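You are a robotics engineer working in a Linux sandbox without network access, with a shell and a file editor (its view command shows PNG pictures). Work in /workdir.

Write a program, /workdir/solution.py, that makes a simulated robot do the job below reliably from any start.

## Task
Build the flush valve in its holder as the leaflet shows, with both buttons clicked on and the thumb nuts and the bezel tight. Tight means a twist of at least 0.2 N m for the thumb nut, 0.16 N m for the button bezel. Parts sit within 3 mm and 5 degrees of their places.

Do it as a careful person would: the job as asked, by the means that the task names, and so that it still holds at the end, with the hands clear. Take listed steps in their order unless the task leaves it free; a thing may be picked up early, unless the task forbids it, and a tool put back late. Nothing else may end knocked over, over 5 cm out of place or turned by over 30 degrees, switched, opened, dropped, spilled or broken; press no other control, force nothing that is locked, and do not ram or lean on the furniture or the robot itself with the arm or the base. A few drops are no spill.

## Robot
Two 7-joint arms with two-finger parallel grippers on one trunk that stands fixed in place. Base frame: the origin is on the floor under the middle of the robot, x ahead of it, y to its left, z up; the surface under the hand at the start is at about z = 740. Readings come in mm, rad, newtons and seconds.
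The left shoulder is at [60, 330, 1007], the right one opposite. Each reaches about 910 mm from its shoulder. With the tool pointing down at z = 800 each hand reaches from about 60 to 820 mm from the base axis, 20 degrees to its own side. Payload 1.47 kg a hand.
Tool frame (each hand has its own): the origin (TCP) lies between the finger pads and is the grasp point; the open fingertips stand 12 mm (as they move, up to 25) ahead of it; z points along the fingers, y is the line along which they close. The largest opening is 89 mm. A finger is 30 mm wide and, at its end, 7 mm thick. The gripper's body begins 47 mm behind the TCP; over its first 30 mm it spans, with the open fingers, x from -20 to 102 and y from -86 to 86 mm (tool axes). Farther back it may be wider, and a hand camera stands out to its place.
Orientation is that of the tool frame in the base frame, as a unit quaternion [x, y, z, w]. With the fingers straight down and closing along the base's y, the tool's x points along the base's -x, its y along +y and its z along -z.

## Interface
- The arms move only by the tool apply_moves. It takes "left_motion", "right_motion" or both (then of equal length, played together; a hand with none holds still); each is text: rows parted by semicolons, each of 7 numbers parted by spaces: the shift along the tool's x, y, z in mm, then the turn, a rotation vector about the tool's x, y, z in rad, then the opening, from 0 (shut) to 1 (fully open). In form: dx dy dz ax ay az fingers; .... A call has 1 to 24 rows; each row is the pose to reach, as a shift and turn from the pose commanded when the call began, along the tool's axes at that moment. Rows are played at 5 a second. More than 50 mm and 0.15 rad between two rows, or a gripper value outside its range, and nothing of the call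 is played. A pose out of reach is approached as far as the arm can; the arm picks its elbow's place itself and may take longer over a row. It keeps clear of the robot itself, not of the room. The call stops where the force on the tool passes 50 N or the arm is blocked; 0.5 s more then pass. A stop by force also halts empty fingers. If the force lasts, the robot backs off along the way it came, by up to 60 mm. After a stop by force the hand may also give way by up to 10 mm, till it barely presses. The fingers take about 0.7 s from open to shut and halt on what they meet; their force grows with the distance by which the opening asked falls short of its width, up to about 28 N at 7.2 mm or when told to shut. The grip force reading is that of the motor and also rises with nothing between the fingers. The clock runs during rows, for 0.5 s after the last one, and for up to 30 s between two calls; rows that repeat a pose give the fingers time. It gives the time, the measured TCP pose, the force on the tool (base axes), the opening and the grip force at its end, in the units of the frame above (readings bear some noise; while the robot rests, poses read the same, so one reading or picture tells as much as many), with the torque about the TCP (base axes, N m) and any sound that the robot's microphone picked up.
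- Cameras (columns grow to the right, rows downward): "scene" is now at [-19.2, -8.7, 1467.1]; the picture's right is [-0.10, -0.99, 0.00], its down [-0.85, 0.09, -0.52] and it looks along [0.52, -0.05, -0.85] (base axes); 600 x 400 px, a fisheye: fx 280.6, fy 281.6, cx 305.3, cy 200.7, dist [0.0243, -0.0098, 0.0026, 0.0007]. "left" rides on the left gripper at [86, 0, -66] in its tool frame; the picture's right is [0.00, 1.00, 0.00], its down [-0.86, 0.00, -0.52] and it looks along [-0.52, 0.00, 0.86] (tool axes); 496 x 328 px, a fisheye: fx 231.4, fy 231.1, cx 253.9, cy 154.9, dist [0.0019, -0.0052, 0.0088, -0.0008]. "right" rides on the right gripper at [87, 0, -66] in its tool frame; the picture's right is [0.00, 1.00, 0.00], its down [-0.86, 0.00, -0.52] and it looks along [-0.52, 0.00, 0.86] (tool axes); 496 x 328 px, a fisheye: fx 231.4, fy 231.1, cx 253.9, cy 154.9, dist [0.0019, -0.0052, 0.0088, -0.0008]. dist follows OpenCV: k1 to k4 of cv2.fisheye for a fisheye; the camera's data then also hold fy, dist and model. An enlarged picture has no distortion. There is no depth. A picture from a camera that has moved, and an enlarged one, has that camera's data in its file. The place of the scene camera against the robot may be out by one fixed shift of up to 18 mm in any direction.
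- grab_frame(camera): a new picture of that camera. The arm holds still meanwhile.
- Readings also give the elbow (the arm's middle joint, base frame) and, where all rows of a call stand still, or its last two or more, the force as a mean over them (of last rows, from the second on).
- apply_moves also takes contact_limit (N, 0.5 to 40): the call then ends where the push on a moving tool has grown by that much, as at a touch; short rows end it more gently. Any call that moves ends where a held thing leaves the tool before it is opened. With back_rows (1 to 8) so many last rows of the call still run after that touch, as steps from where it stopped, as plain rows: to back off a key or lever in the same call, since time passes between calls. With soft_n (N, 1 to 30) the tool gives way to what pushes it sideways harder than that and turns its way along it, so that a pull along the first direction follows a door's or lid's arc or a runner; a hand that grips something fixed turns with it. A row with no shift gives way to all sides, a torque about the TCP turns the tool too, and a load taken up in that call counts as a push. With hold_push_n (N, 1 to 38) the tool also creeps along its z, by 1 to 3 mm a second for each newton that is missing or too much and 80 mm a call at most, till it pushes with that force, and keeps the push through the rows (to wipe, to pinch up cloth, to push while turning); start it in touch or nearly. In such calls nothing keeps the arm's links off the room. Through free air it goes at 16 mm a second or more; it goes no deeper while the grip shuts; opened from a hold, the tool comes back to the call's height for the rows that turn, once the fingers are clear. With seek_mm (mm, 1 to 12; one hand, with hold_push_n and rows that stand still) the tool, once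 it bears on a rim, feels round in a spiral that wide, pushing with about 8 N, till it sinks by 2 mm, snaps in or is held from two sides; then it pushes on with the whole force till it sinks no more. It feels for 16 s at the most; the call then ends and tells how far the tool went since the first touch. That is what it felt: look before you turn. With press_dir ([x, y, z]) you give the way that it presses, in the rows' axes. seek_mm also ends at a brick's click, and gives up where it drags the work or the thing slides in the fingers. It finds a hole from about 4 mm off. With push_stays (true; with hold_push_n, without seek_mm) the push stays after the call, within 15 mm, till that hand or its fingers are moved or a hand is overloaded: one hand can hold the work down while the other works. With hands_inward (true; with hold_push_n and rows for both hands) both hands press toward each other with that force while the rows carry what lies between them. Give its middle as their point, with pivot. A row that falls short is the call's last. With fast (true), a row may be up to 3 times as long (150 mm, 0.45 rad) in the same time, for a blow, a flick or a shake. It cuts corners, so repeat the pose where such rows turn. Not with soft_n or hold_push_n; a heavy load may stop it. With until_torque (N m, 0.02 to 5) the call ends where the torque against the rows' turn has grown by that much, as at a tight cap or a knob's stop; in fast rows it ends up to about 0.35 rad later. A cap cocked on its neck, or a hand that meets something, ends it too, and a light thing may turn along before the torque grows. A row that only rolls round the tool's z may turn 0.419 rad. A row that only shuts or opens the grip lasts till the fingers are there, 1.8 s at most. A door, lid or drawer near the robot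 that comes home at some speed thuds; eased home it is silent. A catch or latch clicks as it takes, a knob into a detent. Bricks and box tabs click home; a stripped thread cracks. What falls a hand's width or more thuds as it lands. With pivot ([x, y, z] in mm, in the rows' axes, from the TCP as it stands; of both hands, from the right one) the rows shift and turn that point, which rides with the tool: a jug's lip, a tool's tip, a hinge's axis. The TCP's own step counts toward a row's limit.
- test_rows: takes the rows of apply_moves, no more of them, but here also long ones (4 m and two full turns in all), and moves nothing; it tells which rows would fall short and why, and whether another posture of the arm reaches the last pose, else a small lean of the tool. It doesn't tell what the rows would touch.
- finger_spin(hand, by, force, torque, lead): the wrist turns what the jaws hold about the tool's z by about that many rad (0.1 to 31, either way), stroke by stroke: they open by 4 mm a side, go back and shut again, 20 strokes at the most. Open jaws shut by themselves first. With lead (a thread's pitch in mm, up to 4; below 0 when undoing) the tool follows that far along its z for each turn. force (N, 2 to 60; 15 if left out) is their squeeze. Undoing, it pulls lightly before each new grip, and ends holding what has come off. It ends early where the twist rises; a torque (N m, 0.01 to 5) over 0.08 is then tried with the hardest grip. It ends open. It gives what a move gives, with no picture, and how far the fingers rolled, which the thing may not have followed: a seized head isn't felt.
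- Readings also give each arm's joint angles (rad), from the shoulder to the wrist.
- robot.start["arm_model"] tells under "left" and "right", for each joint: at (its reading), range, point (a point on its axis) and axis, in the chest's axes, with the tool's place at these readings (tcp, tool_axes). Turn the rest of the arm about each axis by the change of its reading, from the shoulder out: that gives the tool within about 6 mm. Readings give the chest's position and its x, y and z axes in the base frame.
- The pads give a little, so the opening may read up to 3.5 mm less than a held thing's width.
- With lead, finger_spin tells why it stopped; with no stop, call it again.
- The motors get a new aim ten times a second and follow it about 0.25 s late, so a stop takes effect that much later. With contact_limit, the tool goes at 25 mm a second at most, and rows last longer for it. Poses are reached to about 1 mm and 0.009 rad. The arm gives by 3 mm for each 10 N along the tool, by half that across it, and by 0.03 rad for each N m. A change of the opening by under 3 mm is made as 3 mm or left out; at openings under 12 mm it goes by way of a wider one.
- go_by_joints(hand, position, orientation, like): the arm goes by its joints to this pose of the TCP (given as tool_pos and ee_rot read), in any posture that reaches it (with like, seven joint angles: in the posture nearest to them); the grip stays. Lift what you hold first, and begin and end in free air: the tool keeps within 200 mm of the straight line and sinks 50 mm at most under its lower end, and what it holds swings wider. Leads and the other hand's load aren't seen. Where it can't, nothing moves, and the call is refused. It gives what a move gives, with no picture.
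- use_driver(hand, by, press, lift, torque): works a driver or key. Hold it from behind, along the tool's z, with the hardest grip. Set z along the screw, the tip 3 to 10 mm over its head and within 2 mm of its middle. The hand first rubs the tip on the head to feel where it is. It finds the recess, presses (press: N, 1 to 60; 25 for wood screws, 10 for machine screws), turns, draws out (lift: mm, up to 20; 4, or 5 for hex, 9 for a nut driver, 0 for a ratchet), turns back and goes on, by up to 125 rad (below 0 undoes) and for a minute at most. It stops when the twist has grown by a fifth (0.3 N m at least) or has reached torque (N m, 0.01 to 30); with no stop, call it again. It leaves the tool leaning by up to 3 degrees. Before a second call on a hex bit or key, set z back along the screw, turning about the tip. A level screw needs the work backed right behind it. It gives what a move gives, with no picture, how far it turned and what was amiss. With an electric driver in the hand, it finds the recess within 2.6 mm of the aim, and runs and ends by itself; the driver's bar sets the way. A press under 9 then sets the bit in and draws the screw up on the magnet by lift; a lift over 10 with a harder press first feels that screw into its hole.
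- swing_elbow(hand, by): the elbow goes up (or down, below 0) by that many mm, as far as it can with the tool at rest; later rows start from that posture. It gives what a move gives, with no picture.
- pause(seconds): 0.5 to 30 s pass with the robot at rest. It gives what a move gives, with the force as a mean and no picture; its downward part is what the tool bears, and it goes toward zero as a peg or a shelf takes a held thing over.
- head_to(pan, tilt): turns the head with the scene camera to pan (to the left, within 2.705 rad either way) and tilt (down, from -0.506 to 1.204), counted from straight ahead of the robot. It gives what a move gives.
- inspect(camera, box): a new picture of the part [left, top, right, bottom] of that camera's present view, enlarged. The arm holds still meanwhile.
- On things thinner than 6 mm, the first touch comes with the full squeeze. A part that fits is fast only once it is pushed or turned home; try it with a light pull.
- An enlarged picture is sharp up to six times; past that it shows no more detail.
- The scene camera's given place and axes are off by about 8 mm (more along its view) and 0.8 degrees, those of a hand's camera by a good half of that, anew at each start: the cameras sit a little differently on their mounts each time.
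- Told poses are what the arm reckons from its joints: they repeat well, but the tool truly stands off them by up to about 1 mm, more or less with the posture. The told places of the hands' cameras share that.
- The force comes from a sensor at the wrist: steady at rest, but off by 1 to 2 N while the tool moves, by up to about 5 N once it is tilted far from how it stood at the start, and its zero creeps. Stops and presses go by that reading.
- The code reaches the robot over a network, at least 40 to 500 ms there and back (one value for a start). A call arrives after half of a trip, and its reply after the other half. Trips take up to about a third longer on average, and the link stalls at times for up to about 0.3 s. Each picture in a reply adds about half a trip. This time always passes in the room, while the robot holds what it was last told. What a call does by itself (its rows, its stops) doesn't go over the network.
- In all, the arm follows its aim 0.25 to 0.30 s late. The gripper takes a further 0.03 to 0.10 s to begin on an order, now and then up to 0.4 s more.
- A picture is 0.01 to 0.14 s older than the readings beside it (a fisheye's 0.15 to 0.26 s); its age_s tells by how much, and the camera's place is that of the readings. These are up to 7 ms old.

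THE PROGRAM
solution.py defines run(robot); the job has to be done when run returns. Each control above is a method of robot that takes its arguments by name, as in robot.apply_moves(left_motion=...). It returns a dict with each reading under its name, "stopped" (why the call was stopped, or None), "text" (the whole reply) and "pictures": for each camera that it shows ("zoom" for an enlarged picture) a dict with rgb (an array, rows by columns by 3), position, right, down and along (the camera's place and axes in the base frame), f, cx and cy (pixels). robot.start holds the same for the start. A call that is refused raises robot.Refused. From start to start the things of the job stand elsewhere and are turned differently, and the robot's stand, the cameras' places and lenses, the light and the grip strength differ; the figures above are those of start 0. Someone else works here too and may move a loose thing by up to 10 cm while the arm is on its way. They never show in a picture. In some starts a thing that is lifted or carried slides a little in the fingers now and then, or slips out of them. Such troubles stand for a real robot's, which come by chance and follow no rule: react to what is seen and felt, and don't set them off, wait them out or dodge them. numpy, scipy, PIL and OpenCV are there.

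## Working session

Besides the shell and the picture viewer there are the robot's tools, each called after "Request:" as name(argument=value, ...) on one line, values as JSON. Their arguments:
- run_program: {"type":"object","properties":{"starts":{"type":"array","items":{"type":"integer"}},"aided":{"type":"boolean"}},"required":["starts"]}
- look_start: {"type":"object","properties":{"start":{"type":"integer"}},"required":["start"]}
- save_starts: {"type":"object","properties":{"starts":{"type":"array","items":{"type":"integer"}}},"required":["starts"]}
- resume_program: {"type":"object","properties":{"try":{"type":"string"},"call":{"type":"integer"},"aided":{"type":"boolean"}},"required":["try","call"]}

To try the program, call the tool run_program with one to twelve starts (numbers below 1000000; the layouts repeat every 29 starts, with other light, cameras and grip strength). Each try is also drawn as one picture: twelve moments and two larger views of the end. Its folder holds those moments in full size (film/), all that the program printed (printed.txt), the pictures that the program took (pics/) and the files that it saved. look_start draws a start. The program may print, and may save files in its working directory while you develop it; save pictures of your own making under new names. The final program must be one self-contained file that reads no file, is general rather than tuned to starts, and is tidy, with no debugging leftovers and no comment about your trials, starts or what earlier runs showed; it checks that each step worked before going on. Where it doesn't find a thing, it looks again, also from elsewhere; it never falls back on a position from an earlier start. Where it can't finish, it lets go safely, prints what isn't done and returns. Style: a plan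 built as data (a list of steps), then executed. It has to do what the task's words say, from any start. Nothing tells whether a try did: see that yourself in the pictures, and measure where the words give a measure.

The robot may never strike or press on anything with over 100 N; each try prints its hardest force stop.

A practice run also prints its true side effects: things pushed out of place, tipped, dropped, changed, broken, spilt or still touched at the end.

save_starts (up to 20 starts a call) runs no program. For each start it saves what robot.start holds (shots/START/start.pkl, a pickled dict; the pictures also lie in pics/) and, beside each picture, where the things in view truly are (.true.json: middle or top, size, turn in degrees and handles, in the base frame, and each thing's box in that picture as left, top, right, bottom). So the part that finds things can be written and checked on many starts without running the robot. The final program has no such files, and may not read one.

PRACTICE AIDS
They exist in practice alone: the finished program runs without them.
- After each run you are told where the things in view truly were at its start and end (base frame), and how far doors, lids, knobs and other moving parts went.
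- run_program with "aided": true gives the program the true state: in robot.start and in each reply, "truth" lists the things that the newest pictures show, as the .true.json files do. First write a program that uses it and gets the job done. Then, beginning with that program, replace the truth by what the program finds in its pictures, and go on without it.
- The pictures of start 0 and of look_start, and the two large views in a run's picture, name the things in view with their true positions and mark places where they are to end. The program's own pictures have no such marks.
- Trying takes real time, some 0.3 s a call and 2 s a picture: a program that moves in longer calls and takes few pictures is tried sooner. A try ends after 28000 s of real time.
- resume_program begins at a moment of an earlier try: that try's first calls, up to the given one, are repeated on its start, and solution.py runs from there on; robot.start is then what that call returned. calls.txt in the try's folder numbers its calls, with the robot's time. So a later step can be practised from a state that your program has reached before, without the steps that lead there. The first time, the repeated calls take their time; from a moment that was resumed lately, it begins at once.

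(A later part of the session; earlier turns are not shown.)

```bash
cd /workdir && cat dev/src/10_head.py dev/src/30_shapes.py dev/src/50_arm.py
```

```text
"""Builds the flush valve in its holder, in the order of the leaflet.

Every thing is modelled as a few convex prisms. The same models serve to find things in the
pictures, to measure how a part sits in the fingers, and to choose grips that touch nothing else.
Lengths are mm and angles degrees unless a name says otherwise; poses are 4 x 4 matrices.
"""
from collections import Counter
from contextlib import suppress
from copy import copy
from dataclasses import dataclass, field
from functools import cached_property, lru_cache
from itertools import islice, product

import cv2
import numpy as np
from numpy.linalg import inv, norm
from scipy.spatial.transform import Rotation

TABLE = 740.0


class Trouble(Exception):
    """Something went wrong that another attempt may put right."""


class Slip(Trouble):
    """A part has left the fingers."""


class GiveUp(Exception):
    """The job cannot go on."""



# ---------------------------------------------------------------- the things

def ring_spots(radius, z):
    return rim(disc(radius), z, most=12)[0]


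def axis_spots(low, high):
    return np.c_[np.zeros((8, 2)), np.linspace(low, high, 8)]


def ring_rests(outer, bore, height):
    return {0: ring_spots((outer + bore) / 2, height),
            90: levels(arc(outer, 0, 0, 156, 204, 4), np.linspace(3, height - 3, 3))}


def ring(name, colour, outer, bore, height, low):
    return Shape(name, [Prism(disc(outer), 0, height)], [rim(disc(bore), z) for z in (0.7, height - 0.7)], colour,
                 ring_rests(outer, bore, height), hold=Hold(2 * outer, low, 2 * bore + 2),
                 fallen_hold=Hold(0, 1, sided=True), leans=(30,))


def button(name, flat, dots):
    """The origin is the socket, x points away from the flat side."""
    half = np.degrees(np.arccos((12 - flat) / 21))
    outline = arc(21, -12, 0, -half, half, 25)
    face = 0.7 * outline + 0.3 * outline.mean(0)
    marks = [rim(outline, 19.5), rim(disc(5.2), 0), *(rim(disc(2.4, 0, y), 24) for y in dots)]
    rests = {0: rim(face, 24, most=12)[0], 90: levels([[-flat, y] for y in (-15, -5, 5, 15)], (5, 10, 15)),
             180: rim(face, 0, most=12)[0], -90: levels(arc(21, -12, 0, -24, 24, 4), (5, 10, 15))}
    telltale = Shape('groove, socket and dots', [Prism(box(-flat - 0.1, -flat, -18, 18), 19.2, 19.8)], marks)
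    patches = {'blue': levels(np.vstack([disc(1, 0, y) for y in dots]), [24.1]), 'hole': levels(disc(1.5), [-0.1])}
    return Shape(name, [Prism(outline, 0, 24)], marks, 'chrome', rests, 360,
                 Hold(np.ptp(outline[:, 1]), 12, x=max(-flat + 1, -10), sided=True), telltale=telltale, patches=patches)


VALVE_Y, COLUMN_Y, ROD_Y, SLOT_Y = 5.0, 67.0, 12.0, 24.0
ENDS = (1, -1)

BLOCK = Shape('holder',
              [Prism(slab(56, 105, 6), 0, 27.7)]
              + [Prism(disc(5, x, y), 28.5, 37) for end in ENDS
                 for x, y in ((39.8, 55 * end), (-39.8, 55 * end), (0, 88.8 * end))],
              [rim(disc(3.5, 44 * side, 93 * end), 28.6) for side in ENDS for end in ENDS], 'wood')
SEAT = Shape('valve seat', [Prism(disc(27.6, 0, VALVE_Y), 36, 41.3), Prism(disc(5.1, 0, VALVE_Y), 42, 87.7)],
             [rim(disc(22.1, 0, VALVE_Y), 41)])
BASE = Shape('valve base',
             [Prism(slab(34, 83, 14), 28, 35.6), *SEAT.prisms]
             + [Prism(disc(radius, 0, COLUMN_Y * end), low, high) for end in ENDS
                for radius, low, high in ((4.85, 36, 146), (4.0, 146, 160))], SEAT.marks)
HOLDER = Shape('holder', BLOCK.prisms + BASE.prisms, BLOCK.marks + BASE.marks, 'wood',
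               {0: rim(slab(49, 99, 12), 28, most=20)[0]}, 180)
RACK = Shape('rod rack', [Prism(slab(16, 45, 4), 0, 18)], [], 'wood', {0: rim(slab(11, 39, 4), 18, most=12)[0]}, 180)

SEAL = Shape('valve seal', [Prism(disc(28.4), 0, 4), Prism(disc(9.7), 4, 16)],
             [rim(disc(5.6), z) for z in (0.7, 15.3)], 'red',
             {0: ring_spots(21, 4), 145: ring_spots(18, 0), 180: ring_spots(18, 0)},
             hold=Hold(20, 6, 13, floor=4), fallen_hold=Hold(0, -12, sided=True, gives=29), leans=(62,))
TUBE = Shape('overflow tube', [Prism(disc(26), 0.6, 6), Prism(disc(14), 6, 98)], [rim(disc(10.55), 97.3)],
             'white', {0: np.vstack([ring_spots(20, 6), ring_spots(12, 97)[::2]]), 97.4: axis_spots(10, 90)},
             hold=Hold(28, 78), leans=(15,))
LARGE_FLOAT = ring('large float', 'blue', 26.7, 14.8, 26, 13)
SMALL_FLOAT = ring('small float', 'green', 22.7, 14.8, 22, 8)
COLLAR = ring('float collar', 'yellow', 18.85, 14.75, 15, 3)
NUT = ring('thumb nut', 'blue', 12.7, 4.45, 15, 3)
SPACER = Shape('column spacer', [Prism(disc(13), 0, 4), Prism(disc(8.8), 4, 96), Prism(disc(13), 96, 100)],
               [rim(disc(6.2), 100)], 'black', {0: axis_spots(4, 96), 90: axis_spots(4, 96)}, hold=Hold(26, 86, 14))
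BRIDGE = Shape('valve bridge', [Prism(slab(82, 25, 16), 0, 9), Prism(disc(23.9, VALVE_Y), 9, 31)],
               [rim(disc(radius, x), z) for end in ENDS for radius, x, z in
                ((5.6, COLUMN_Y * end, 0.6), (5.6, COLUMN_Y * end, 8.4), (4.35, VALVE_Y + ROD_Y * end, 30.4))],
               'white', {tilt: rim(slab(76, 17, 12), z, most=16)[0] for tilt, z in ((0, 9), (180, 0))}, 360,
               Hold(48, 13, floor=9, x=VALVE_Y), Hold(0, -22, short=66, sided=True), leans=(70, -70))
ROD = Shape('push rod', [Prism(disc(4), 1, 37), Prism(disc(3), 0, 38)], [], 'orange',
            {0: axis_spots(19, 37), 90: axis_spots(3, 35)}, hold=Hold(8, 24), fallen_hold=Hold(0, 24, sided=True))
LARGE_BUTTON = button('large flush button', 13.7, (4, -4))
SMALL_BUTTON = button('small flush button', 7.7, (0,))
BEZEL_MOUTHS = [rim(disc(22.6), 32.4), rim(disc(25.6), 0.1), rim(disc(24.55), 0.9)]
BEZEL = Shape('button bezel', [Prism(disc(28), 0, 12), Prism(disc(28.2), 12, 33)], BEZEL_MOUTHS, 'chrome',
              {**ring_rests(28, 22.6, 33), 180: ring_spots(26.5, 0)},
              hold=Hold(56.5, 17, 47), fallen_hold=Hold(0, 6, sided=True), leans=(30,),
              telltale=Shape('mouths', [Prism(disc(1), 16, 17)], BEZEL_MOUTHS))

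# Things of one family may be taken for each other. The plainest to recognise come first.
FAMILIES = ((BRIDGE,), (SEAL,), (COLLAR,), (SMALL_FLOAT,), (LARGE_FLOAT, NUT), (RACK,), (ROD,), (TUBE,), (SPACER,),
            (BEZEL, LARGE_BUTTON, SMALL_BUTTON))


# ---------------------------------------------------------------- the arms

WIDEST = 88.7
SPARE = 6.0
DOWN = turn(x=180)
AT_EASE = (0.2, -0.8, -0.3, 2.3, -0.2, 1.6, 0.3)  # joint angles (rad) with the elbow up and the wrist bent down


def tool_pose(point, heading, tilt=0.0):
    """The hand's camera is on the side of the heading; with a tilt, the fingers point that way too."""
    return shift(*point) @ turn(z=heading) @ turn(y=-tilt) @ DOWN


def heading_of(pose):
    _, _, z, w = Rotation.from_matrix((pose @ DOWN)[:3, :3]).as_quat()
    return 2 * np.degrees(np.arctan2(z, w))


def tilt_of(pose):
    return np.degrees(np.arctan2(pose[2, 0], -pose[2, 2]))


class Link:
    """Calls the robot, and keeps its newest readings and what it has heard."""

    def __init__(self, robot):
        self.robot, self.readings, self.sounds = robot, robot.start, []

    def call(self, control, **arguments):
        try:
            reply = getattr(self.robot, control)(**arguments)
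        except self.robot.Refused as refusal:
            raise Trouble(f'{control} was refused: {refusal}') from refusal
        if 'left_tool_pos' in reply:
            self.readings = reply
        self.sounds += [line for line in reply['text'].splitlines() if line.startswith('heard')]
        return reply


class Arm:
    def __init__(self, link, side):
        self.link, self.side, self.sign = link, side, 1 if side == 'left' else -1
        self.shoulder = np.array([60.0, 330.0 * self.sign, 1007.0])
        self.lens, self.model = link.readings['pictures'][side], link.readings['arm_model'][side]
        self.mount = inv(self.pose) @ camera_pose(self.lens)
        self.camera_error = np.eye(4)
        self.aim = self.pose  # the pose that the motors were told last
        self.asked = WIDEST
        self.load = None    # the part in the fingers, as a body in the tool's frame
        self.gripped = 0.0  # its width between them
        home = np.array([300.0, 400.0 * self.sign, 1100.0])
        self.home = tool_pose(home, self.bearing(home))

    @property
    def pose(self):
        pose = shift(*self.link.readings[self.side + '_tool_pos'])
        pose[:3, :3] = Rotation.from_quat(self.link.readings[self.side + '_ee_rot']).as_matrix()
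        return pose

    @property
    def opening(self):
        return self.link.readings[self.side + '_grip_width']

    @property
    def downward(self):
        """The way down, in the tool's axes."""
        return (-self.pose[2, :3]).tolist()

    @property
    def held(self):
        return self.load.moved(self.pose @ self.load.pose)

    @property
    def joints(self):
        return np.array(self.link.readings[self.side + '_joint angles'])

    @property
    def contorted(self):
        """Whether the shoulder or the wrist has turned over, which leaves it little range."""
        return (np.abs(self.joints - AT_EASE)[[0, 2, 4, 5]] > 1.6).any()

    def reckon(self, joints):
        """The tool's pose at these joint angles."""
        model, pose = self.model, shift(*self.link.readings['chest position'])
        for point, axis, change in zip(model['point'], np.array(model['axis']), np.degrees(joints - model['at'])):
            pose = pose @ shift(*point) @ turn(*change * axis) @ inv(shift(*point))
        tool = shift(*model['tcp'])
        tool[:3, :3] = np.transpose(model['tool_axes'])
        return pose @ tool

    def bearing(self, point):
        return np.degrees(np.arctan2(point[1] - self.shoulder[1], point[0] - self.shoulder[0]))

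    def winding(self, pose):
        """How far the wrist is turned from its middle."""
        return wrap(heading_of(pose) - self.bearing(pose[:3, 3]))

    def wrist(self, pose):
        """Where the forearm ends, a little beside the tool's axis."""
        axis = pose[:3, 2]
        top = pose[:3, 3] - 246.8 * axis
        way = self.shoulder - top
        return top + 76 * unit(way - (way @ axis) * axis)

    def spare(self, pose):
        """By how much the arm could be shorter and still reach the pose."""
        return 648.8 - norm(self.shoulder - self.wrist(pose))

    def drawn_in(self, pose):
        """The pose, brought as much nearer to the shoulder as it takes to reach it."""
        inward = shift(*3 * unit(self.shoulder[:2] - pose[:2, 3]))
        for _ in range(60):
            if self.spare(pose) > SPARE:
                break
            pose = inward @ pose
        return pose

    def skin(self, pose, opening):
        """Points on the hand and on the underside of the forearm."""
        wrist = self.wrist(pose)
        along = unit(self.shoulder - wrist)
        beside = unit(np.cross(along, [0, 0, 1]))
        forearm = [wrist + np.arange(-24, 250, 12)[:, None] * along + side * beside - [0, 0, under]
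                   for side, under in ((-48, 28), (-24, 42), (0, 45), (24, 42), (48, 28))]
        return np.vstack([carry(pose, hand_skin(round(opening))), *forearm])

    def way(self, goals, step=40.0, turn_step=7.0, start=None):
        """Poses at short steps from here through the goals; the wrist turns by way of its middle."""
        def spelled(pose, heading):
            return np.r_[pose[:3, 3], heading, untwist(turn(z=-heading) @ pose @ DOWN)[3:5]]

        start = self.pose if start is None else start
        joint = self.sign * np.degrees(self.joints[6])
        joint *= abs(wrap(heading_of(start) - heading_of(self.pose))) < 1
        last = spelled(start, self.bearing(start[:3, 3]) + joint + wrap(self.winding(start) - joint))
        poses = []
        for goal in goals:
            change = wrap(heading_of(goal) - last[3])
            heading = last[3] + change if abs(change) < 10 else self.bearing(goal[:3, 3]) + self.winding(goal)
            aim = spelled(goal, heading)
            count = int(max(norm(aim[:3] - last[:3]) / step, norm(aim[3:] - last[3:]) / turn_step)) + 1
            for x, y, z, heading, roll, pitch in np.linspace(last, aim, count + 1)[1:]:
                poses.append(shift(x, y, z) @ turn(z=heading) @ turn(roll, pitch) @ DOWN)
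            last = aim
        return poses

    def rows(self, poses):
        back, rows, last = inv(self.aim), [], np.zeros(3)
        for pose in poses:
            step = untwist(back @ pose)
            last = min((step[3:], step[3:] - 360 * unit(step[3:])), key=lambda turned: norm(turned - last))
            rows.append(' '.join(f'{value:.4f}' for value in (*step[:3], *np.radians(last), self.asked / WIDEST)))
        return {self.side + '_motion': '; '.join(rows)}

    def fault(self, goals):
        """What the robot has against the way through the goals, if anything."""
        poses = self.way(goals, step=300, turn_step=45)
        verdict = self.link.call('test_rows', **self.rows(poses))['text'] if len(poses) <= 24 else 'would fall short'
        return verdict if 'fall short' in verdict else ''

    def play(self, poses, **options):
        """Goes through the poses; returns False if something stopped it."""
        for first in range(0, len(poses), 22):
            batch = poses[first:first + 22]
            reply = self.link.call('apply_moves', **self.rows(batch), **options)
            # The joints stick a little, so after a short free move the reading corrects the aim only in part.
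            miss = untwist(inv(batch[-1]) @ self.pose)
            short = norm(batch[-1][:3, 3] - self.aim[:3, 3]) < 45 and norm(miss) < 1.6
            self.aim = batch[-1] @ twist(0.35 * miss) if short else self.pose
            if self.load and self.opening < self.gripped - 4.5:
                name, self.load = self.load.shape.name, None
                raise Slip(f'the {name} has slipped out of the fingers')
            if reply['stopped']:
                return False
            if norm(miss[:3]) > 25 and 'hold_push_n' not in options:
                raise Trouble(f'the {self.side} arm fell short of a pose')
        return True

    def go(self, *goals, step=40.0):
        for _ in range(2):
            if not self.play(self.way(goals, step)):
                raise Trouble(f'the {self.side} arm was stopped on its way')
            goals = goals[-1:]
            miss = untwist(inv(self.pose) @ goals[0])
            if norm(miss[:3]) < 6 and norm(miss[3:]) < 2.5:
                return
        raise Trouble(f'the {self.side} arm fell short of a pose')

    def untangle(self):
        for joints in np.linspace(self.joints, AT_EASE, 5)[1:]:
            pose = self.reckon(joints)
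            self.link.call('go_by_joints', hand=self.side, position=pose[:3, 3].tolist(), like=joints.tolist(),
                           orientation=Rotation.from_matrix(pose[:3, :3]).as_quat().tolist())
            self.aim = self.pose

    def feel(self, goal, force=6.0, step=2.5):
        """Goes slowly to the goal; returns False if it touched something first."""
        return self.play(self.way([goal], step), contact_limit=force)

    def press(self, force, rows=12, **options):
        self.play([self.aim] * rows, hold_push_n=force, **options)

    def seek(self, force):
        """Feels round for the way down."""
        self.press(force, rows=3, seek_mm=3, press_dir=self.downward)

    def shove(self, force):
        """Pushes along the fingers until nothing gives any more."""
        for _ in range(5):
            before = self.pose[2, 3]
            self.press(force, soft_n=2)
            if before - self.pose[2, 3] < 0.7:
                break
        self.ease()

    def ease(self):
        """Takes the push off the tool, so that it doesn't spring on when the fingers open."""
        self.press(1, rows=16, soft_n=2)

    def spin(self, lead, torque):
        """Screws what is between the fingers down by up to two turns; True if it stood the torque."""
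        reply = self.link.call('finger_spin', hand=self.side, by=12.6, lead=lead, torque=torque)
        self.aim, self.asked = self.pose, self.opening
        return 'torque asked' in (reply['stopped'] or '')

    def jaws(self, opening):
        self.asked = float(np.clip(opening, 0, WIDEST))
        self.play([self.aim])

    def let_go(self, opening):
        self.load = None
        self.jaws(opening)

    def view(self, point, radius):
        """An enlarged picture of what lies about a point."""
        self.link.call('pause', seconds=0.5)
        seen = carry(inv(self.pose @ self.mount), point)
        focal, centre = self.lens['f'], np.array([self.lens['cx'], self.lens['cy']])
        pixel = centre + focal * np.arctan2(norm(seen[:2]), seen[2]) * unit(seen[:2])
        size, half = np.array(self.lens['rgb'].shape[1::-1]), focal * np.arctan(radius / norm(seen))
        first, last = np.clip(pixel - half, 0, size), np.clip(pixel + half, 0, size)
        if (last - first < 20).any():
            raise Trouble(f'the {self.side} camera does not see the place')
        picture = self.link.call('inspect', camera=self.side, box=np.r_[first, last].tolist())['pictures']['zoom']
        return View(picture, self.camera_error, [Body(fingers(round(self.opening)), self.pose)])
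```

```bash
cd /workdir && cat dev/src/40_vision.py
```

```text
# ---------------------------------------------------------------- seeing

# Ranges of redness, blueness and lightness (logarithmic), each measured against the table top.
COLOURS = {
    'table': ((-0.08, 0.08), (-0.1, 0.1), (-1.0, 0.6)),
    'red': ((0.7, 2.0), (-0.9, -0.15), (-1.5, 0.5)),
    'orange': ((0.55, 1.5), (-2.5, -0.5), (-1.5, 0.7)),
    'wood': ((0.3, 0.64), (-1.0, -0.25), (-0.8, 0.8)),
    'yellow': ((0.15, 0.6), (-2.5, -0.42), (-0.8, 0.9)),
    'green': ((-0.6, -0.09), (-0.8, -0.08), (-0.8, 0.6)),
    'blue': ((-0.8, 0.05), (0.3, 1.5), (-1.0, 0.7)),
    'white': ((0.08, 0.34), (-0.18, 0.25), (-0.3, 2.0)),
    'black': ((-0.12, 0.4), (-0.2, 0.3), (-3.0, -0.3)),
    'hole': ((-0.5, 0.8), (-0.8, 0.6), (-5.0, -1.3)),
    'chrome': ((0.07, 0.6), (-0.4, 0.9), (-1.3, 2.0)),
}
FAR = 1e5
REACHES = (4, 2.5, 1.5, 1.0, 0.7)
SWELL = 0.15


def camera_pose(picture):
    pose = shift(*picture['position'])
    pose[:3, :3] = Rotation.from_matrix(np.c_[picture['right'], picture['down'], picture['along']]).as_matrix()
    return pose


def mosaic(pictures):
    """Joins enlarged pictures that one camera took from one pose."""
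    focal = max(picture['f'] for picture in pictures)
    spans = np.array([[(np.array(corner) - (picture['cx'], picture['cy'])) / picture['f'] * focal
                       for corner in ((0, 0), picture['rgb'].shape[1::-1])] for picture in pictures])
    first = spans[:, 0].min(0)
    size = tuple(int(n) for n in spans[:, 1].max(0) - first)
    total, weight = np.zeros((*size[::-1], 3), np.float32), np.full(size[::-1], 1e-6, np.float32)
    for picture, span in zip(pictures, spans):
        warp = np.c_[np.eye(2) * focal / picture['f'], span[0] - first]
        inner = np.pad(np.ones(np.array(picture['rgb'].shape[:2]) - 4, np.uint8), 2)
        share = cv2.warpAffine(cv2.distanceTransform(inner, cv2.DIST_L1, 3), warp, size)
        total += cv2.warpAffine(picture['rgb'], warp, size, flags=cv2.INTER_CUBIC) * share[..., None]
        weight += share
    return dict(pictures[0], rgb=np.uint8(total / weight[..., None] + 0.5), f=focal, cx=-first[0], cy=-first[1])


class View:
    """An undistorted picture with its camera's pose; `screens` are bodies known to stand in the way."""

    def __init__(self, picture, error=np.eye(4), screens=()):
        self.rgb, self.focal = picture['rgb'], picture['f']
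        self.centre = np.array([picture['cx'], picture['cy']])
        self.size = np.array(self.rgb.shape[1::-1])
        self.told = camera_pose(picture)
        self.camera = self.told @ error
        self.screens = list(screens)
        self.image = cv2.GaussianBlur(np.float32(self.rgb), (0, 0), 0.8)
        self.flows, self.masks = {}, {}

    @property
    def eye(self):
        return self.camera[:3, 3]

    def project(self, points):
        seen = (points - self.eye) @ self.camera[:3, :3]
        return self.centre + self.focal * seen[..., :2] / np.maximum(seen[..., 2:], 1.0)

    def scale(self, point):
        """Pixels to a millimetre at a point."""
        return self.focal / max((point - self.eye) @ self.camera[:3, 2], 1.0)

    def inside(self, pixels, border=3):
        within = np.abs(pixels - (self.size - 1) / 2) <= (self.size - 1) / 2 - border
        return within[..., 0] & within[..., 1]

    def sample(self, layer, pixels):
        column, row = (np.clip(pixels[..., k] + 0.5, 0, self.size[k] - 1).astype(int) for k in (0, 1))
        return layer[row, column]

    def across(self, points, directions):
        """The pixels of points on edges, and the unit normals of those edges in the picture."""
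        pixels = self.project(points)
        return pixels, unit(self.project(points + 0.05 * directions) - pixels)[..., ::-1] * [1, -1]

    @cached_property
    def tints(self):
        light = np.log(self.image + 4)
        red, green, blue = np.moveaxis(light, -1, 0)
        tints = np.dstack([red - green, blue - (red + green) / 2, light.mean(-1)])
        some = tints[::3, ::3].reshape(-1, 3)
        some = some[(some[:, 0] < -0.04) & (some[:, 1] < 0.05) & (some[:, 2] > 3.3)]
        return tints - (np.median(some, 0) if len(some) > 100 else np.array([-0.14, -0.17, 4.7]))

    def coloured(self, colour):
        if colour not in self.masks:
            self.masks[colour] = cv2.inRange(self.tints, *np.transpose(COLOURS[colour])) > 0
        return self.masks[colour]

    def density(self, mask, points, size):
        """How much of a mask lies about each of the points, over the breadth of a thing of that size."""
        blurred = cv2.GaussianBlur(np.float32(mask), (0, 0), 0.25 * size * self.scale(points.mean(0)))
        pixels = self.project(points)
        return self.sample(blurred, pixels) * self.inside(pixels)

    def outreach(self, bodies=()):
        """For each pixel, the level distance up to which the bodies leave the view free."""
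        patches = []
        for body in (*self.screens, *bodies):
            for prism in body.shape.prisms:
                corners = carry(body.pose, prism.corners)
                distance = 0.0 if body in self.screens else norm((corners - self.eye)[:, :2], axis=1).min()
                patches.append((distance, np.int32(np.rint(np.clip(self.project(corners), -1e4, 1e4)))))
        free = np.full(self.size[::-1], FAR, np.float32)
        for distance, pixels in sorted(patches, key=lambda patch: -patch[0]):
            cv2.fillConvexPoly(free, cv2.convexHull(pixels), distance)
        return cv2.erode(free, np.ones((3, 3)))

    def shows(self, points, pixels, free):
        distances = np.hypot(points[..., 0] - self.eye[0], points[..., 1] - self.eye[1])
        return self.inside(pixels) & (self.sample(free, pixels) > distances)

    @cached_property
    def grain(self):
        """The usual colour step between neighbouring pixels where there is no edge."""
        return max(float(np.median(norm(self.image[::4, 1:] - self.image[::4, :-1], axis=-1))), 0.6)

    def flow(self, blur):
        """The direction of nearby edges, as cosine and sine of twice their normal's angle."""
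        if blur not in self.flows:
            dx, dy = (cv2.Sobel(self.image, -1, *order) / 8 for order in ((1, 0), (0, 1)))
            xx, yy, xy = (cv2.GaussianBlur((a * b).sum(-1), (0, 0), blur) for a, b in ((dx, dx), (dy, dy), (dx, dy)))
            self.flows[blur] = np.dstack([xx - yy, 2 * xy]) / (xx + yy + (2.5 * self.grain) ** 2)[..., None]
        return self.flows[blur]

    def match(self, body, others, reach):
        """Looks for the body's edges within `reach` of where they should show.

        Gives the edge points, the way in which each is seen to lie off, by how much, and how clearly.
        """
        points, directions = body.edges(self.eye, [*self.screens, *others])
        pixels, normals = self.across(points, directions)
        keep = self.inside(pixels)
        points, pixels, normals = points[keep], pixels[keep], normals[keep]
        if not len(points):
            return points, points, np.zeros(0), np.zeros(0)
        span = max(reach * self.scale(body.ball[0]), 1.5)
        offsets = np.arange(-np.ceil(span) - 1, np.ceil(span) + 1.1, 0.5)
        line = pixels[:, None] + offsets[:, None] * normals[:, None]
        along = (normals[:, ::-1] * [1, -1])[:, None]
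        profile = sum(cv2.remap(self.image, np.float32(line + k * along), None, cv2.INTER_CUBIC,
                                borderMode=cv2.BORDER_REPLICATE) for k in (-1.5, 0, 1.5)) / 3
        steps, offsets = norm(profile[:, 2:] - profile[:, :-2], axis=-1), offsets[1:-1]
        peaks = np.zeros(steps.shape, bool)
        peaks[:, 1:-1] = (steps[:, 1:-1] >= steps[:, :-2]) & (steps[:, 1:-1] > steps[:, 2:])
        best = np.argmax(peaks * steps * np.exp(-(offsets / span) ** 2), 1).clip(1, len(offsets) - 2)
        each = np.arange(len(best))
        before, at, after = (steps[each, best + k] for k in (-1, 0, 1))
        found = offsets[best] + 0.25 * np.clip((before - after) / np.minimum(before - 2 * at + after, -1e-6), -2, 2)
        clear = peaks[each, best] * np.clip(at / self.grain / 3 - 0.6, 0, 1)
        seen = (points - self.eye) @ self.camera[:3, :3]
        ways = np.c_[normals, -(normals * seen[:, :2]).sum(1) / seen[:, 2]] @ self.camera[:3, :3].T
        return points, ways, found * seen[:, 2] / self.focal, clear

    def support(self, body, others=()):
        """The share of the body's visible edges that the picture bears out."""
        points, _, misses, clear = self.match(body, others, 0.8)
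        close = np.abs(misses) < max(0.6, 1.0 / self.scale(body.ball[0]))
        return float((clear * close).sum() / max(len(points), 12))


class Stereo(list):
    """Several views that are matched as one."""

    def match(self, body, others, reach):
        return [np.concatenate(parts) for parts in zip(*(view.match(body, others, reach) for view in self))]


def levers(points, ways, frame):
    """How far each point moves along its way for a small twist about a frame."""
    axes = frame[:3, :3]
    return np.c_[ways @ axes, np.radians(np.cross(points - frame[:3, 3], ways) @ axes)]


def trust(misses, clear, reach):
    """Weights that discount stray edges, and allow for neighbouring points erring together."""
    weights = clear / (1 + (3 * misses / reach) ** 2)
    return weights / 0.12 ** 2 * min(1.0, 25 / max(len(misses), 1))


def improve(guess, slack, terms):
    """One Gauss-Newton step; `slack` tells how far each unknown may stray from zero."""
    normal = np.diag(1 / np.maximum(slack, 1e-4) ** 2)
    pull = -normal @ guess
    for jacobian, misses, weights in terms:
        normal = normal + jacobian.T @ (jacobian * weights[:, None])
        pull = pull + jacobian.T @ (misses * weights)
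    return guess + np.linalg.solve(normal, pull)


def fit(view, body, slack, others=(), frame=None, reaches=REACHES):
    """Moves a body, by a twist about the frame, until its edges lie on those of the picture.

    A seventh unknown lets blur and shadow swell its outline, which would otherwise pass for nearness.
    """
    frame = shift(*body.origin) if frame is None else frame
    guess, fitted = np.zeros(7), body
    for reach in reaches:
        points, ways, misses, clear = view.match(fitted, others, reach)
        outward = np.sign(((points - fitted.ball[0]) * ways).sum(1))
        jacobian, stepped = np.c_[levers(points, ways, frame), outward], guess
        for _ in range(3):
            left = misses - jacobian @ (stepped - guess)
            stepped = improve(stepped, np.r_[slack, SWELL], [(jacobian, left, trust(left, clear, reach))])
        guess = stepped
        fitted = body.moved(frame @ twist(guess[:6]) @ inv(frame) @ body.pose)
    return fitted


def calibrate(views, holder, holder_slack, camera_slack):
    """Finds how a camera truly sits on its mount from its views of the holder; corrects the views."""
    slack = np.r_[camera_slack, holder_slack, np.tile([0.3, 0.3, 0.3, 0.05, 0.05, 0.05], len(views))]
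    guess, fitted = np.zeros(len(slack)), holder
    for view in views:
        view.camera = view.told
    # Each view is first fitted alone, since the told camera may be off by more than the edges' spacing.
    cameras = []
    for view in views:
        rough = find(view, HOLDER, grid(holder.origin, 45, 45, 3), attitudes=[attitude(holder.pose)], least=0.0)
        if not rough:
            raise Trouble('the holder does not show where it should')
        alone = fit(view, rough[0], (9, 9, 9, 2, 2, 2), reaches=(6, 5, 4, 3, 2, 1.5, 1))
        cameras.append(holder.pose @ inv(alone.pose) @ view.told)
    matches = []
    for view, camera in zip(views, cameras):
        view.camera = camera
        matches.append(view.match(holder, (), 0.8))
        if view.support(holder) < 0.4:
            raise Trouble('the holder does not look as it should')
    for _ in range(6):
        fitted, terms = holder.pose @ twist(guess[6:12]), []
        for k, (view, camera, (points, ways, misses, clear)) in enumerate(zip(views, cameras, matches)):
            own = slice(12 + 6 * k, 18 + 6 * k)
            view.camera = view.told @ twist(guess[:6]) @ twist(guess[own])
            expected = carry(camera @ inv(view.camera) @ fitted @ inv(holder.pose), points)
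            jacobian = np.zeros((len(points), len(guess)))
            jacobian[:, :6] = jacobian[:, own] = -levers(points, ways, camera)
            jacobian[:, 6:12] = levers(points, ways, holder.pose)
            terms.append((jacobian, misses - ((expected - points) * ways).sum(1), trust(misses, clear, 0.8)))
        guess = improve(guess, slack, terms)
    return twist(guess[:6]), holder.moved(holder.pose @ twist(guess[6:12]))


def attitudes_of(shape, fallen=False):
    """The yaws and tilts in which to look for a thing; a round one is taken to stand unless it has fallen."""
    step = 360 / np.ceil(max(24, 0.5 * shape.size))
    return [(yaw, tilt) for tilt in shape.rests if shape.period or bool(tilt) == fallen
            for yaw in (np.arange(0, shape.period or 360, step) if shape.period or tilt % 180 else [0])]


def find(view, shape, places, others=(), count=1, attitudes=None, least=0.42):
    """Looks for up to `count` things of one shape that rest on the places."""
    free = view.outreach([other for other in others if not nested(shape, other.shape)])
    coloured = view.coloured(shape.colour)
    places = near_colour(view, coloured & (free == FAR), shape, places)
    tried = []
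    for yaw, tilt in attitudes_of(shape) if attitudes is None else attitudes:
        tilt = shape.rest_near(tilt)
        resting = shape.resting(yaw, tilt)
        share = colour_share(view, coloured, free, places[:, None] + carry(resting, shape.rests[tilt]))
        enough = share > np.clip(share.max(initial=0) - 0.2, 0.3, 0.6)
        likely, share = places[enough], share[enough]
        cells = np.unique(likely[:, :2] // 60, axis=0, return_inverse=True)[1].ravel()
        for cell in range(cells.max(initial=-1) + 1):
            group = likely[cells == cell]
            scores = edge_scores(view, Body(shape, shift(*group.mean(0)) @ resting), group - group.mean(0), free)
            scores *= share[cells == cell]
            tried.append((scores.max(), tilt, Body(shape, shift(*group[scores.argmax()]) @ resting)))
    rated, seeds = [], []
    for score, tilt, body in sorted(tried, key=lambda entry: -entry[0]):
        if score > 0.15 and len(seeds) < 2 * count + 6 and not any(alike(body, seed) for seed in seeds):
            seeds.append(body)
            body = fit(view, body, (6, 6, 0, 0, 0, 12 if shape.period or tilt % 180 else 0), others)
            body.rating = rate(view, body, others, free, coloured)
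            rated.append(body)
    found = []
    for body in sorted(rated, key=lambda body: -merit(view, body, others)):
        if body.rating > least and len(found) < count and not any(overlap(body, other) for other in [*found, *others]):
            found.append(body)
    return found


def leanings(shape):
    """Yaws and tilts that cover all the ways in which a thing can lean."""
    if shape.period:
        return attitudes_of(shape)[::2]
    step, steepest = np.clip(1000 / shape.size, 10, 22), 90 if shape.reversible else 180
    return [(yaw, tilt) for tilt in np.linspace(0, steepest, int(steepest / step) + 2)
            for yaw in np.linspace(0, 360, int(360 / step * np.sin(np.radians(tilt))) + 1, endpoint=False)]


def straightened(body):
    """The body with its y axis level, if it is round or nearly lies so; and at rest on the table, if it nearly is."""
    shape, (yaw, tilt), (x, y, z) = body.shape, attitude(body.pose), body.pose[:3, 2]
    if not shape.period:
        yaw, tilt = np.degrees([np.arctan2(y, x), np.arctan2(np.hypot(x, y), z)])
    elif abs(body.pose[2, 1]) > 4 / shape.size:
        return body
    if body.bounds[0][2] < TABLE + 3 and abs(wrap(tilt - shape.rest_near(tilt))) < 220 / shape.size:
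        return body.moved(shift(*body.middle[:2], TABLE) @ shape.resting(yaw, shape.rest_near(tilt)))
    return body.moved(shift(*body.middle) @ shape.centred(yaw, tilt))


def is_borne(body, others):
    """Whether a body touches the table or another thing."""
    gap = body.bounds[0][2] - TABLE
    return gap > -4 and min(gap, clearance(body.skin, others)) < 5


def find_perched(views, masks, shape, near, others):
    """Finds a thing that may lean or lie on others, from several views and the pixels in each that may be its own."""
    steps = np.linspace(-1, 1, 13) * (10 + 0.2 * shape.size)
    offsets, frees, tried = np.array(list(product(steps, repeat=3))), [view.outreach() for view in views], []
    for yaw, tilt in leanings(shape):
        body = Body(shape, shift(*near) @ shape.centred(yaw, tilt))
        share = sum(colour_share(*each, offsets[:, None] + body.spots) for each in zip(views, masks, frees))
        likely = np.argsort(-share)[:200]
        scores = share[likely] * sum(edge_scores(view, body, offsets[likely], free) for view, free in zip(views, frees))
        tried.append((scores.max(), body.moved(shift(*offsets[likely[scores.argmax()]]) @ body.pose)))
    ranked, rated = [body for _, body in sorted(tried, key=lambda entry: -entry[0])], []
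    for way_up in (True, False):
        for body in [body for body in ranked if (body.pose[2, 2] > -0.1) == way_up][:12]:
            body = fit(Stereo(views), body, (6, 6, 6, 15, 15, 15), others, shift(*body.middle), (6, 4, *REACHES))
            body = straightened(body.reversed() if shape.reversible and body.pose[2, 2] < 0 else body)
            edges = [len(body.edges(view.eye, others)[0]) + 1 for view in views]
            body.rating = np.average([rate(view, body, others, free, mask)
                                      for view, free, mask in zip(views, frees, masks)], weights=edges)
            exposed = max(count / (len(body.edges(view.eye)[0]) + 1) for count, view in zip(edges, views))
            body.rating *= min(1, exposed / 0.75) * is_borne(body, others)
            rated.append((np.dot([merit(view, body, others) - 0.25 for view in views], edges), body))
    return max(rated, key=lambda entry: entry[0])[1]


def rate(view, body, others, free=None, coloured=None):
    """How well the picture bears out a body, by its edges and its colour."""
    if free is None:
        free, coloured = view.outreach(), view.coloured(body.shape.colour)
    return view.support(body, others) * min(1.0, 0.35 + colour_share(view, coloured, free, body.spots[None])[0])


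def mirroring(view, body):
    """The share of a chrome thing that mirrors the table where it should, and the room where it should."""
    points, normals = body.shape.prisms[0].facets
    points, normals = carry(body.pose, points), normals @ body.pose[:3, :3].T
    rays = unit(points - view.eye)
    facing = -(rays * normals).sum(1)
    rise = rays[:, 2] + 2 * facing * normals[:, 2]
    right = view.sample(view.coloured('chrome') | view.coloured('hole'), view.project(points)) == (rise > 0)
    return np.average(right, weights=np.maximum(facing, 0) * (np.abs(rise) > 0.25) + 1e-9)


def merit(view, body, others):
    """Its rating, weighted by the signs that tell which way round it is."""
    if not body.shape.telltale:
        return body.rating
    signs = view.support(Body(body.shape.telltale, body.pose), [body, *others])
    for colour, spots in body.shape.patches.items():
        spots = carry(body.pose, spots)
        signs += (view.sample(view.coloured(colour), view.project(spots)) & ~body.hides(spots, view.eye)).mean()
    usual = -45 < attitude(body.pose)[1] < 135
    shine = mirroring(view, body) ** 1.5 if body.shape.patches else 0.75
    return body.rating * (1 + 0.4 * signs) * shine * (1 if usual else 0.88)


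def follow(view, body, tool):
    """Finds how a part sits in the fingers. It may have slid or swung between them, though seldom far."""
    def fitted(change):
        start = body.moved(frame @ change @ inv(frame) @ body.pose)
        seen = fit(view, start, (2, 0.6, 1.5, 0.7, 2.5, 2.5 if body.shape.period else 0.3), (),
                   frame @ shift(*change[:3, 3]), REACHES[1:])
        seen.rating = view.support(seen)
        return seen

    def likelihood(seen):
        change = untwist(inv(frame) @ seen.pose @ inv(body.pose) @ frame)
        return seen.rating - 0.015 * norm(change[:3]) - 0.008 * norm(change[3:])

    frame, slides = tool @ shift(z=18), grid((0, 0), 12, 15, 1.5, 0)[:, [0, 2, 1]]
    tried, free = [fitted(np.eye(4))], view.outreach()
    for swing in range(-24, 25, 4) if tried[0].rating < 0.85 else ():
        swung = body.moved(frame @ turn(y=swing) @ inv(frame) @ body.pose)
        scores = edge_scores(view, swung, slides @ tool[:3, :3].T, free) - 0.006 * norm(slides, axis=1)
        tried.append(fitted(shift(*slides[scores.argmax()]) @ turn(y=swing)))
    return max(tried, key=likelihood)


def find_on_guide(view, expected, others, stops, highest):
    """Finds a part that can only stand higher or lower than expected, most likely by one of the `stops`."""
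    aside = unit(np.cross(expected.origin - view.eye, [0, 0, 1]))
    slack = (0.8, 0.8, 2, 0.5, 0.5, 3 if expected.shape.period else 0)
    tried = []
    for height, offset in (*product(set(stops), (0, -2, 2)), *product(np.arange(min(stops) + 4, highest + 3, 4), [0])):
        body = fit(view, expected.moved(shift(*offset * aside[:2], height) @ expected.pose), slack, others,
                   reaches=REACHES[1:])
        body.rating = rate(view, body, others) - 0.06 * (height not in stops) - 0.01 * abs(offset)
        tried.append(body)
    return max(tried, key=lambda body: body.rating)


def in_plain_view(view, body, others):
    return (view.inside(view.project(body.corners)).all()
            and len(body.edges(view.eye, [*view.screens, *others])[0]) > 0.8 * len(body.edges(view.eye)[0]))


def on_bare_top(view, shape, places, others):
    """Those of the places about which the table top shows, unlike about look-alikes on the floor or the leaflet."""
    middles = places + [0, 0, shape.height / 2]
    radii = (norm(np.ptp(shape.corners, axis=0)) / 2 + 3) * view.focal / norm(middles - view.eye, axis=1)
    pixels = view.project(middles)[:, None] + radii[:, None, None] * disc(1)[::2]
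    bare, covered = (view.inside(pixels) & view.sample(mask, pixels)
                     for mask in (view.coloured('table'), view.outreach(others) < FAR))
    return places[(bare.sum(1) > 3) & ((bare | covered).sum(1) > 9)]


def near_colour(view, coloured, shape, places):
    """Those of the places that show in the picture and have enough of the colour about them."""
    middles = places + [0, 0, min(shape.height / 2, 25)]
    pixels = view.project(middles)
    half = 0.7 * shape.size * view.focal / norm(middles - view.eye, axis=1)
    (left, top), (right, bottom) = (np.clip(pixels + side * half[:, None], 0, view.size).astype(int).T
                                    for side in (-1, 1))
    sums = cv2.integral(np.uint8(coloured))
    amount = sums[bottom, right] - sums[top, right] - sums[bottom, left] + sums[top, left]
    return places[view.inside(pixels, -20) & (amount > 0.08 * half ** 2)]


def colour_share(view, coloured, free, spots):
    """For each row of spots, the share that has the right colour; zero where too few of them show."""
    pixels = view.project(spots)
    shown = view.shows(spots, pixels, free)
    count = shown.sum(1)
    return (view.sample(coloured, pixels) * shown).sum(1) / np.maximum(count, 1) * (count >= 0.5 * spots.shape[1])


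def edge_scores(view, body, offsets, free):
    """How well the picture's edges run along the body's own when it is moved by each offset."""
    points, directions = body.edges(view.eye)
    every = len(points) // 60 + 1
    normals = view.across(points[::every], directions[::every])[1]
    points = points[::every] + offsets[:, None]
    pixels = view.project(points)
    flow = view.sample(view.flow(round(float(np.clip(1.2 * view.scale(body.origin), 1, 6)))), pixels)
    agree = flow[..., 0] * (normals[:, 0] ** 2 - normals[:, 1] ** 2) + flow[..., 1] * 2 * normals.prod(-1)
    shown = view.shows(points, pixels, free)
    return (agree * shown).sum(1) / np.maximum(shown.sum(1), 0.7 * shown.shape[1])


def alike(a, b):
    agreement = (a.pose[:3, :3] * b.pose[:3, :3]).sum(0)
    return norm(a.middle - b.middle) < 9 and min(agreement if a.shape.period else agreement[2:]) > 0.9


def nested(a, b):
    return {a, b} == {ROD, RACK}


def overlap(a, b):
    return not nested(a.shape, b.shape) and min(a.clearance(b.ball[0][None]), b.clearance(a.ball[0][None]),
                                                a.clearance(b.corners) + 4, b.clearance(a.corners) + 4) < 0
```

```bash
cd /workdir && cat dev/st.py dev/ed.py dev/yaws.py dev/t_over.py dev/x_drop.py; cat dev/build.py
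```

```text
exec(open('/workdir/dev/env.py').read())
import pickle
_SHAPES = {v.name: v for v in list(globals().values()) if isinstance(v, Shape) and v is not HOLDER}
_src=open('/workdir/dev/debug.py').read(); exec(_src[_src.index('def _table(S):'):_src.index('_RESUME = None')])
class FakeLink:
    def __init__(s,n=0): s.readings=pickle.load(open(f'/workdir/shots/{n}/start.pkl','rb'))
def load_state(run,i):
    S=pickle.load(open(sorted(glob.glob(f'/workdir/runs/{run}*/state{i:02d}.pkl'),key=len)[0],'rb')); L=FakeLink()
    return _table(S),[Arm(L,'left'),Arm(L,'right')],S
def load_view(run,i):
    D=pickle.load(open(sorted(glob.glob(f'/workdir/runs/{run}*/v{i:04d}.pkl'),key=len)[0],'rb')); T=D['told']
    v=View(dict(rgb=cv2.imdecode(D['png'],1),f=D['f'],cx=D['c'][0],cy=D['c'][1],position=T[:3,3],right=T[:3,0],down=T[:3,1],along=T[:3,2]),inv(T)@D['camera'],[Body(fingers(round(D['w'])),D['tool'])])
    return v,(_table(D['state']) if D['state']['open'] else None),D
import re
def cases(kind,name='',runs=('03','04','05')):
    out=[]
    for d in sorted(sum((glob.glob(f'/workdir/runs/{r}*/') for r in runs),[])):
        for l in open(d+'log.txt'):
            if l[11:].strip().startswith(kind+' ') and name in l and glob.glob(d+'v%04d.pkl'%int(l[:4])): r=d.split('/')[-2]; out.append((r,int(l[:4]),l))
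    return out
def truth_of(D,b):
    c=[t for t in D['truth'] if t['name']==b.shape.name]
    return min(c,key=lambda t:norm(np.array(t['centre'])-b.ball[0])) if c else None
import json
def overviews(run):
    """[(call, view, table state after)]"""
    d=glob.glob(f'/workdir/runs/{run}/')[0]; tiles=[]
    for f in sorted(glob.glob(d+'pics/*_zoom.json'),key=lambda f:int(f.split('/')[-1].split('_')[0])):
        j=json.load(open(f))
        if j['position'][2]>1350: tiles.append((f,j))
    calls=[int(l[:4]) for l in open(d+'log.txt') if l[11:].startswith('survey')]
    out=[]
    for k,c in enumerate(calls):
        if len(tiles)<6*k+6: break
        vs=sorted(int(f[-8:-4]) for f in glob.glob(d+'v*.pkl')); n=min([v for v in vs if v>c] or [vs[-1]])
        D=pickle.load(open(d+'v%04d.pkl'%n,'rb'))
        v=View(mosaic([dict(j,rgb=cv2.imread(f[:-4]+'png')[...,::-1].copy()) for f,j in tiles[6*k:6*k+6]]),D['state']['head'])
        out.append((c,v,_table(D['state'])))
    return out
def true_body(t):
    s=_SHAPES[t['name']]
    return t
def exam_case(run,n):
    ns=[k for k in sorted(int(f[-8:-4]) for f in glob.glob(f'/workdir/runs/{run}/v*.pkl')) if k<=n][-3:]
    L=[load_view(run,k) for k in ns]; return [l[0] for l in L],L[-1][1],L[-1][2]
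def held_case(r,n):
    v,tb,D=load_view(r,n)
    L=[a['load'] for a in D['state']['arms'] if a['load']][0]
    return v,tb,D,Body(_SHAPES[L[0]],D['tool']@L[1])
def sub(f,a,b,n=1):
    s=open(f).read(); assert s.count(a)>=1,(f,a); open(f,'w').write(s.replace(a,b) if n==0 else s.replace(a,b,n))
def between(f,a,b,new):
    s=open(f).read(); i=s.index(a); j=s.index(b,i+1) if b else len(s); open(f,'w').write(s[:i]+new+s[j:])
R='/workdir/dev/src/'
G,S,GR,V,A,T,PL,J,P=[R+n+'.py' for n in ('20_geom','30_shapes','35_gripper','40_vision','50_arm','60_table','70_planner','80_job','90_plan')]; D='/workdir/dev/debug.py'
import glob,re,sys
for d in sorted(sum((glob.glob(f'/workdir/runs/{a}*/') for a in sys.argv[1:]),[])):
    out=[]
    try: L=open(d+'log.txt').read().split('\n')
    except: continue
    for l in L:
        m=re.search(r'STEP (\d+)',l)
        if m and 17<=int(m.group(1))<99: out.append('|%s'%m.group(1))
        m=re.search(r'seat (\S+) (\w)\w+ flush button .*rot\[(.*?)\] r\S+( truth .* y(\S+) t(\d+))?',l)
        if m: out.append('%s%.1f/%s'%(m.group(2),abs(float(m.group(3).split()[2]))*(1 if m.group(2)=='s' else -1)%180-90,m.group(5) and int(float(m.group(5))+90)))
    import pickle
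    vs=sorted(glob.glob(d+'v*.pkl'))
    if vs: out.append('END '+' '.join('%s%d t%d'%(t['name'][0],t['yaw']+90,t['tilt']) for t in pickle.load(open(vs[-1],'rb'))['truth'] if 'flush' in t['name']))
    if len(out)>3: print(d.split('/')[-2],*out)
exec(open('/workdir/dev/st.py').read())
for d in sorted(glob.glob('/workdir/runs/04[01]*/')):
    r=d.split('/')[-2]
    c,v,old=overviews(r)[0]; t0=time.time()
    tb=Table(old.needed); tb.block=old.block; tb.built={FOOTING:old.built[FOOTING]}
    tb.chart(v,95); tb.gather(v); tb.gather(v); tb.chart(v,50); out=[]
    for b in tb.loose:
        o=min(old.of(b.shape) or [b],key=lambda o:norm(o.middle-b.middle)); e=norm(o.middle-b.middle)
        a=norm(untwist(inv(o.pose@turn(z=90*(b.shape is BRIDGE)))@b.pose)[3:]) if b.shape.period==360 else 0
        if e>8 or a>10 or b.rating<.55 or b.shape is BRIDGE: out.append('%s e%.0f a%.0f r%.2f'%(b.shape.name[-8:],e,a,b.rating))
    print(r,out,[s.name for f in FAMILIES for s in f if tb.missing(s)],'%.0fs'%(time.time()-t0),flush=True)

# ---- practice only: lets parts fall on the way, to exercise the recovery
_rng = np.random.default_rng(int(_time.time() * 1e6) % 2 ** 32)
_D['cap'] = 3300
_X = dict(armed=False, at=None, share=0.7, near=0.0, tighten=False, only=None)
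_X['skip'] = range(11, 30) if _rng.random() < 0.45 else (2, 3, 4, 5, 6, 7, 13)
_X['spare'] = (8, 9) if 2 in _X['skip'] else ()
@_wrap(Job, 'travel')
def _(old, s, arm, goal, *a):
    if _X['armed'] and arm.load:
        _X['armed'] = False; _X['at'] = _rng.uniform(0, min(apart(arm.pose, goal), _X['near'] or 1e9)); _X['goal'] = goal
    return old(s, arm, goal, *a)
@_wrap(Arm, 'play')
def _(old, s, poses, **k):
    if _X['at'] is not None and s.load:
        hit = [i for i, p in enumerate(poses[:22]) if apart(p, _X['goal']) <= _X['at'] + 5]
        if hit:
            _X['at'] = None; name = s.load.shape.name; i = hit[0]; key = s.side + '_motion'
            first = s.rows(poses[:i])[key]; s.asked = s.gripped + 9; rest = s.rows(poses[i:i + 2])[key]
            s.link.call('apply_moves', **{key: first + '; ' + rest if i else rest}); s.aim = s.pose; where = s.held; s.load = None
            s.link.call('pause', seconds=3); T = []
            for cam in ('scene', s.side): T += s.link.call('grab_frame', camera=cam).get('truth') or []
            tb = _D['job'].table; T = [t for t in T if t['name'] == name and all(norm(b.ball[0] - t['centre']) > 8 for b in tb.things() if b.shape.name == name)]
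            o = tb.frame[:3, 3]; f = lambda p: ','.join('%d' % x for x in np.array(p) - o)
            log('DROP', name.split()[-1], f(where.middle), '->', *(['%s t%d' % (f(t['centre']), t['tilt']) for t in T[-1:]] or ['?']))
            raise Slip(f'the {name} has slipped out of the fingers')
    return old(s, poses, **k)
_carry_out2 = carry_out
def carry_out(job, step):
    if _D.get('index', -1) + 1 in _X['skip'] and not isinstance(step, StandBack) or isinstance(step, Tighten) and not _X['tighten'] or isinstance(step, Fit) and step.host not in job.table.built or isinstance(step, Click) and step.fit not in job.table.built:
        _D['index'] += 1; return
    _X['at'] = None
    _X['armed'] = isinstance(step, Fit) and _D['index'] + 1 not in _X['spare'] and _rng.random() < _X['share'] and (not _X['only'] or step.shape in _X['only'])
    try: _carry_out2(job, step)
    except GiveUp as e:
        log('PRINT GIVEUP', e)
        if not isinstance(step, Fit) or step.shape in (SPACER, BRIDGE, ROD): raise
        if _D['index'] < 8: _X['skip'] = (2, 3, 4, 5, 6, 7, 13)
        job.recover(); job.table.needed[step.shape] -= job.table.missing(step.shape) > 0
import sys,glob,pickle,base64,zlib
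# build.py [final] | [stop=N] [resume=RUN:STEP]
args=dict(a.split('=') if '=' in a else (a,1) for a in sys.argv[1:])
s=''.join(open(f).read() for f in sorted(glob.glob('/workdir/dev/src/*.py')))
if 'final' not in args:
    d=open('/workdir/dev/debug.py').read()
    if 'stop' in args: d=d.replace('_STOP = None','_STOP = '+args['stop'])
    if 'resume' in args:
        run,step=args['resume'].split(':'); f=glob.glob(f'/workdir/runs/{run}*/state{int(step):02d}.pkl')[0]; b=open(f,'rb').read()
        print(f,'call',pickle.loads(b)['calls']); d=d.replace('_RESUME = None','_RESUME = %r'%base64.b64encode(zlib.compress(b)))
    s+=d
    if 'extra' in args: s+=open('/workdir/dev/'+args['extra']).read()
compile(s,'solution.py','exec'); open('/workdir/solution.py','w').write(s); print(len(s.split('\n')),'lines')
```

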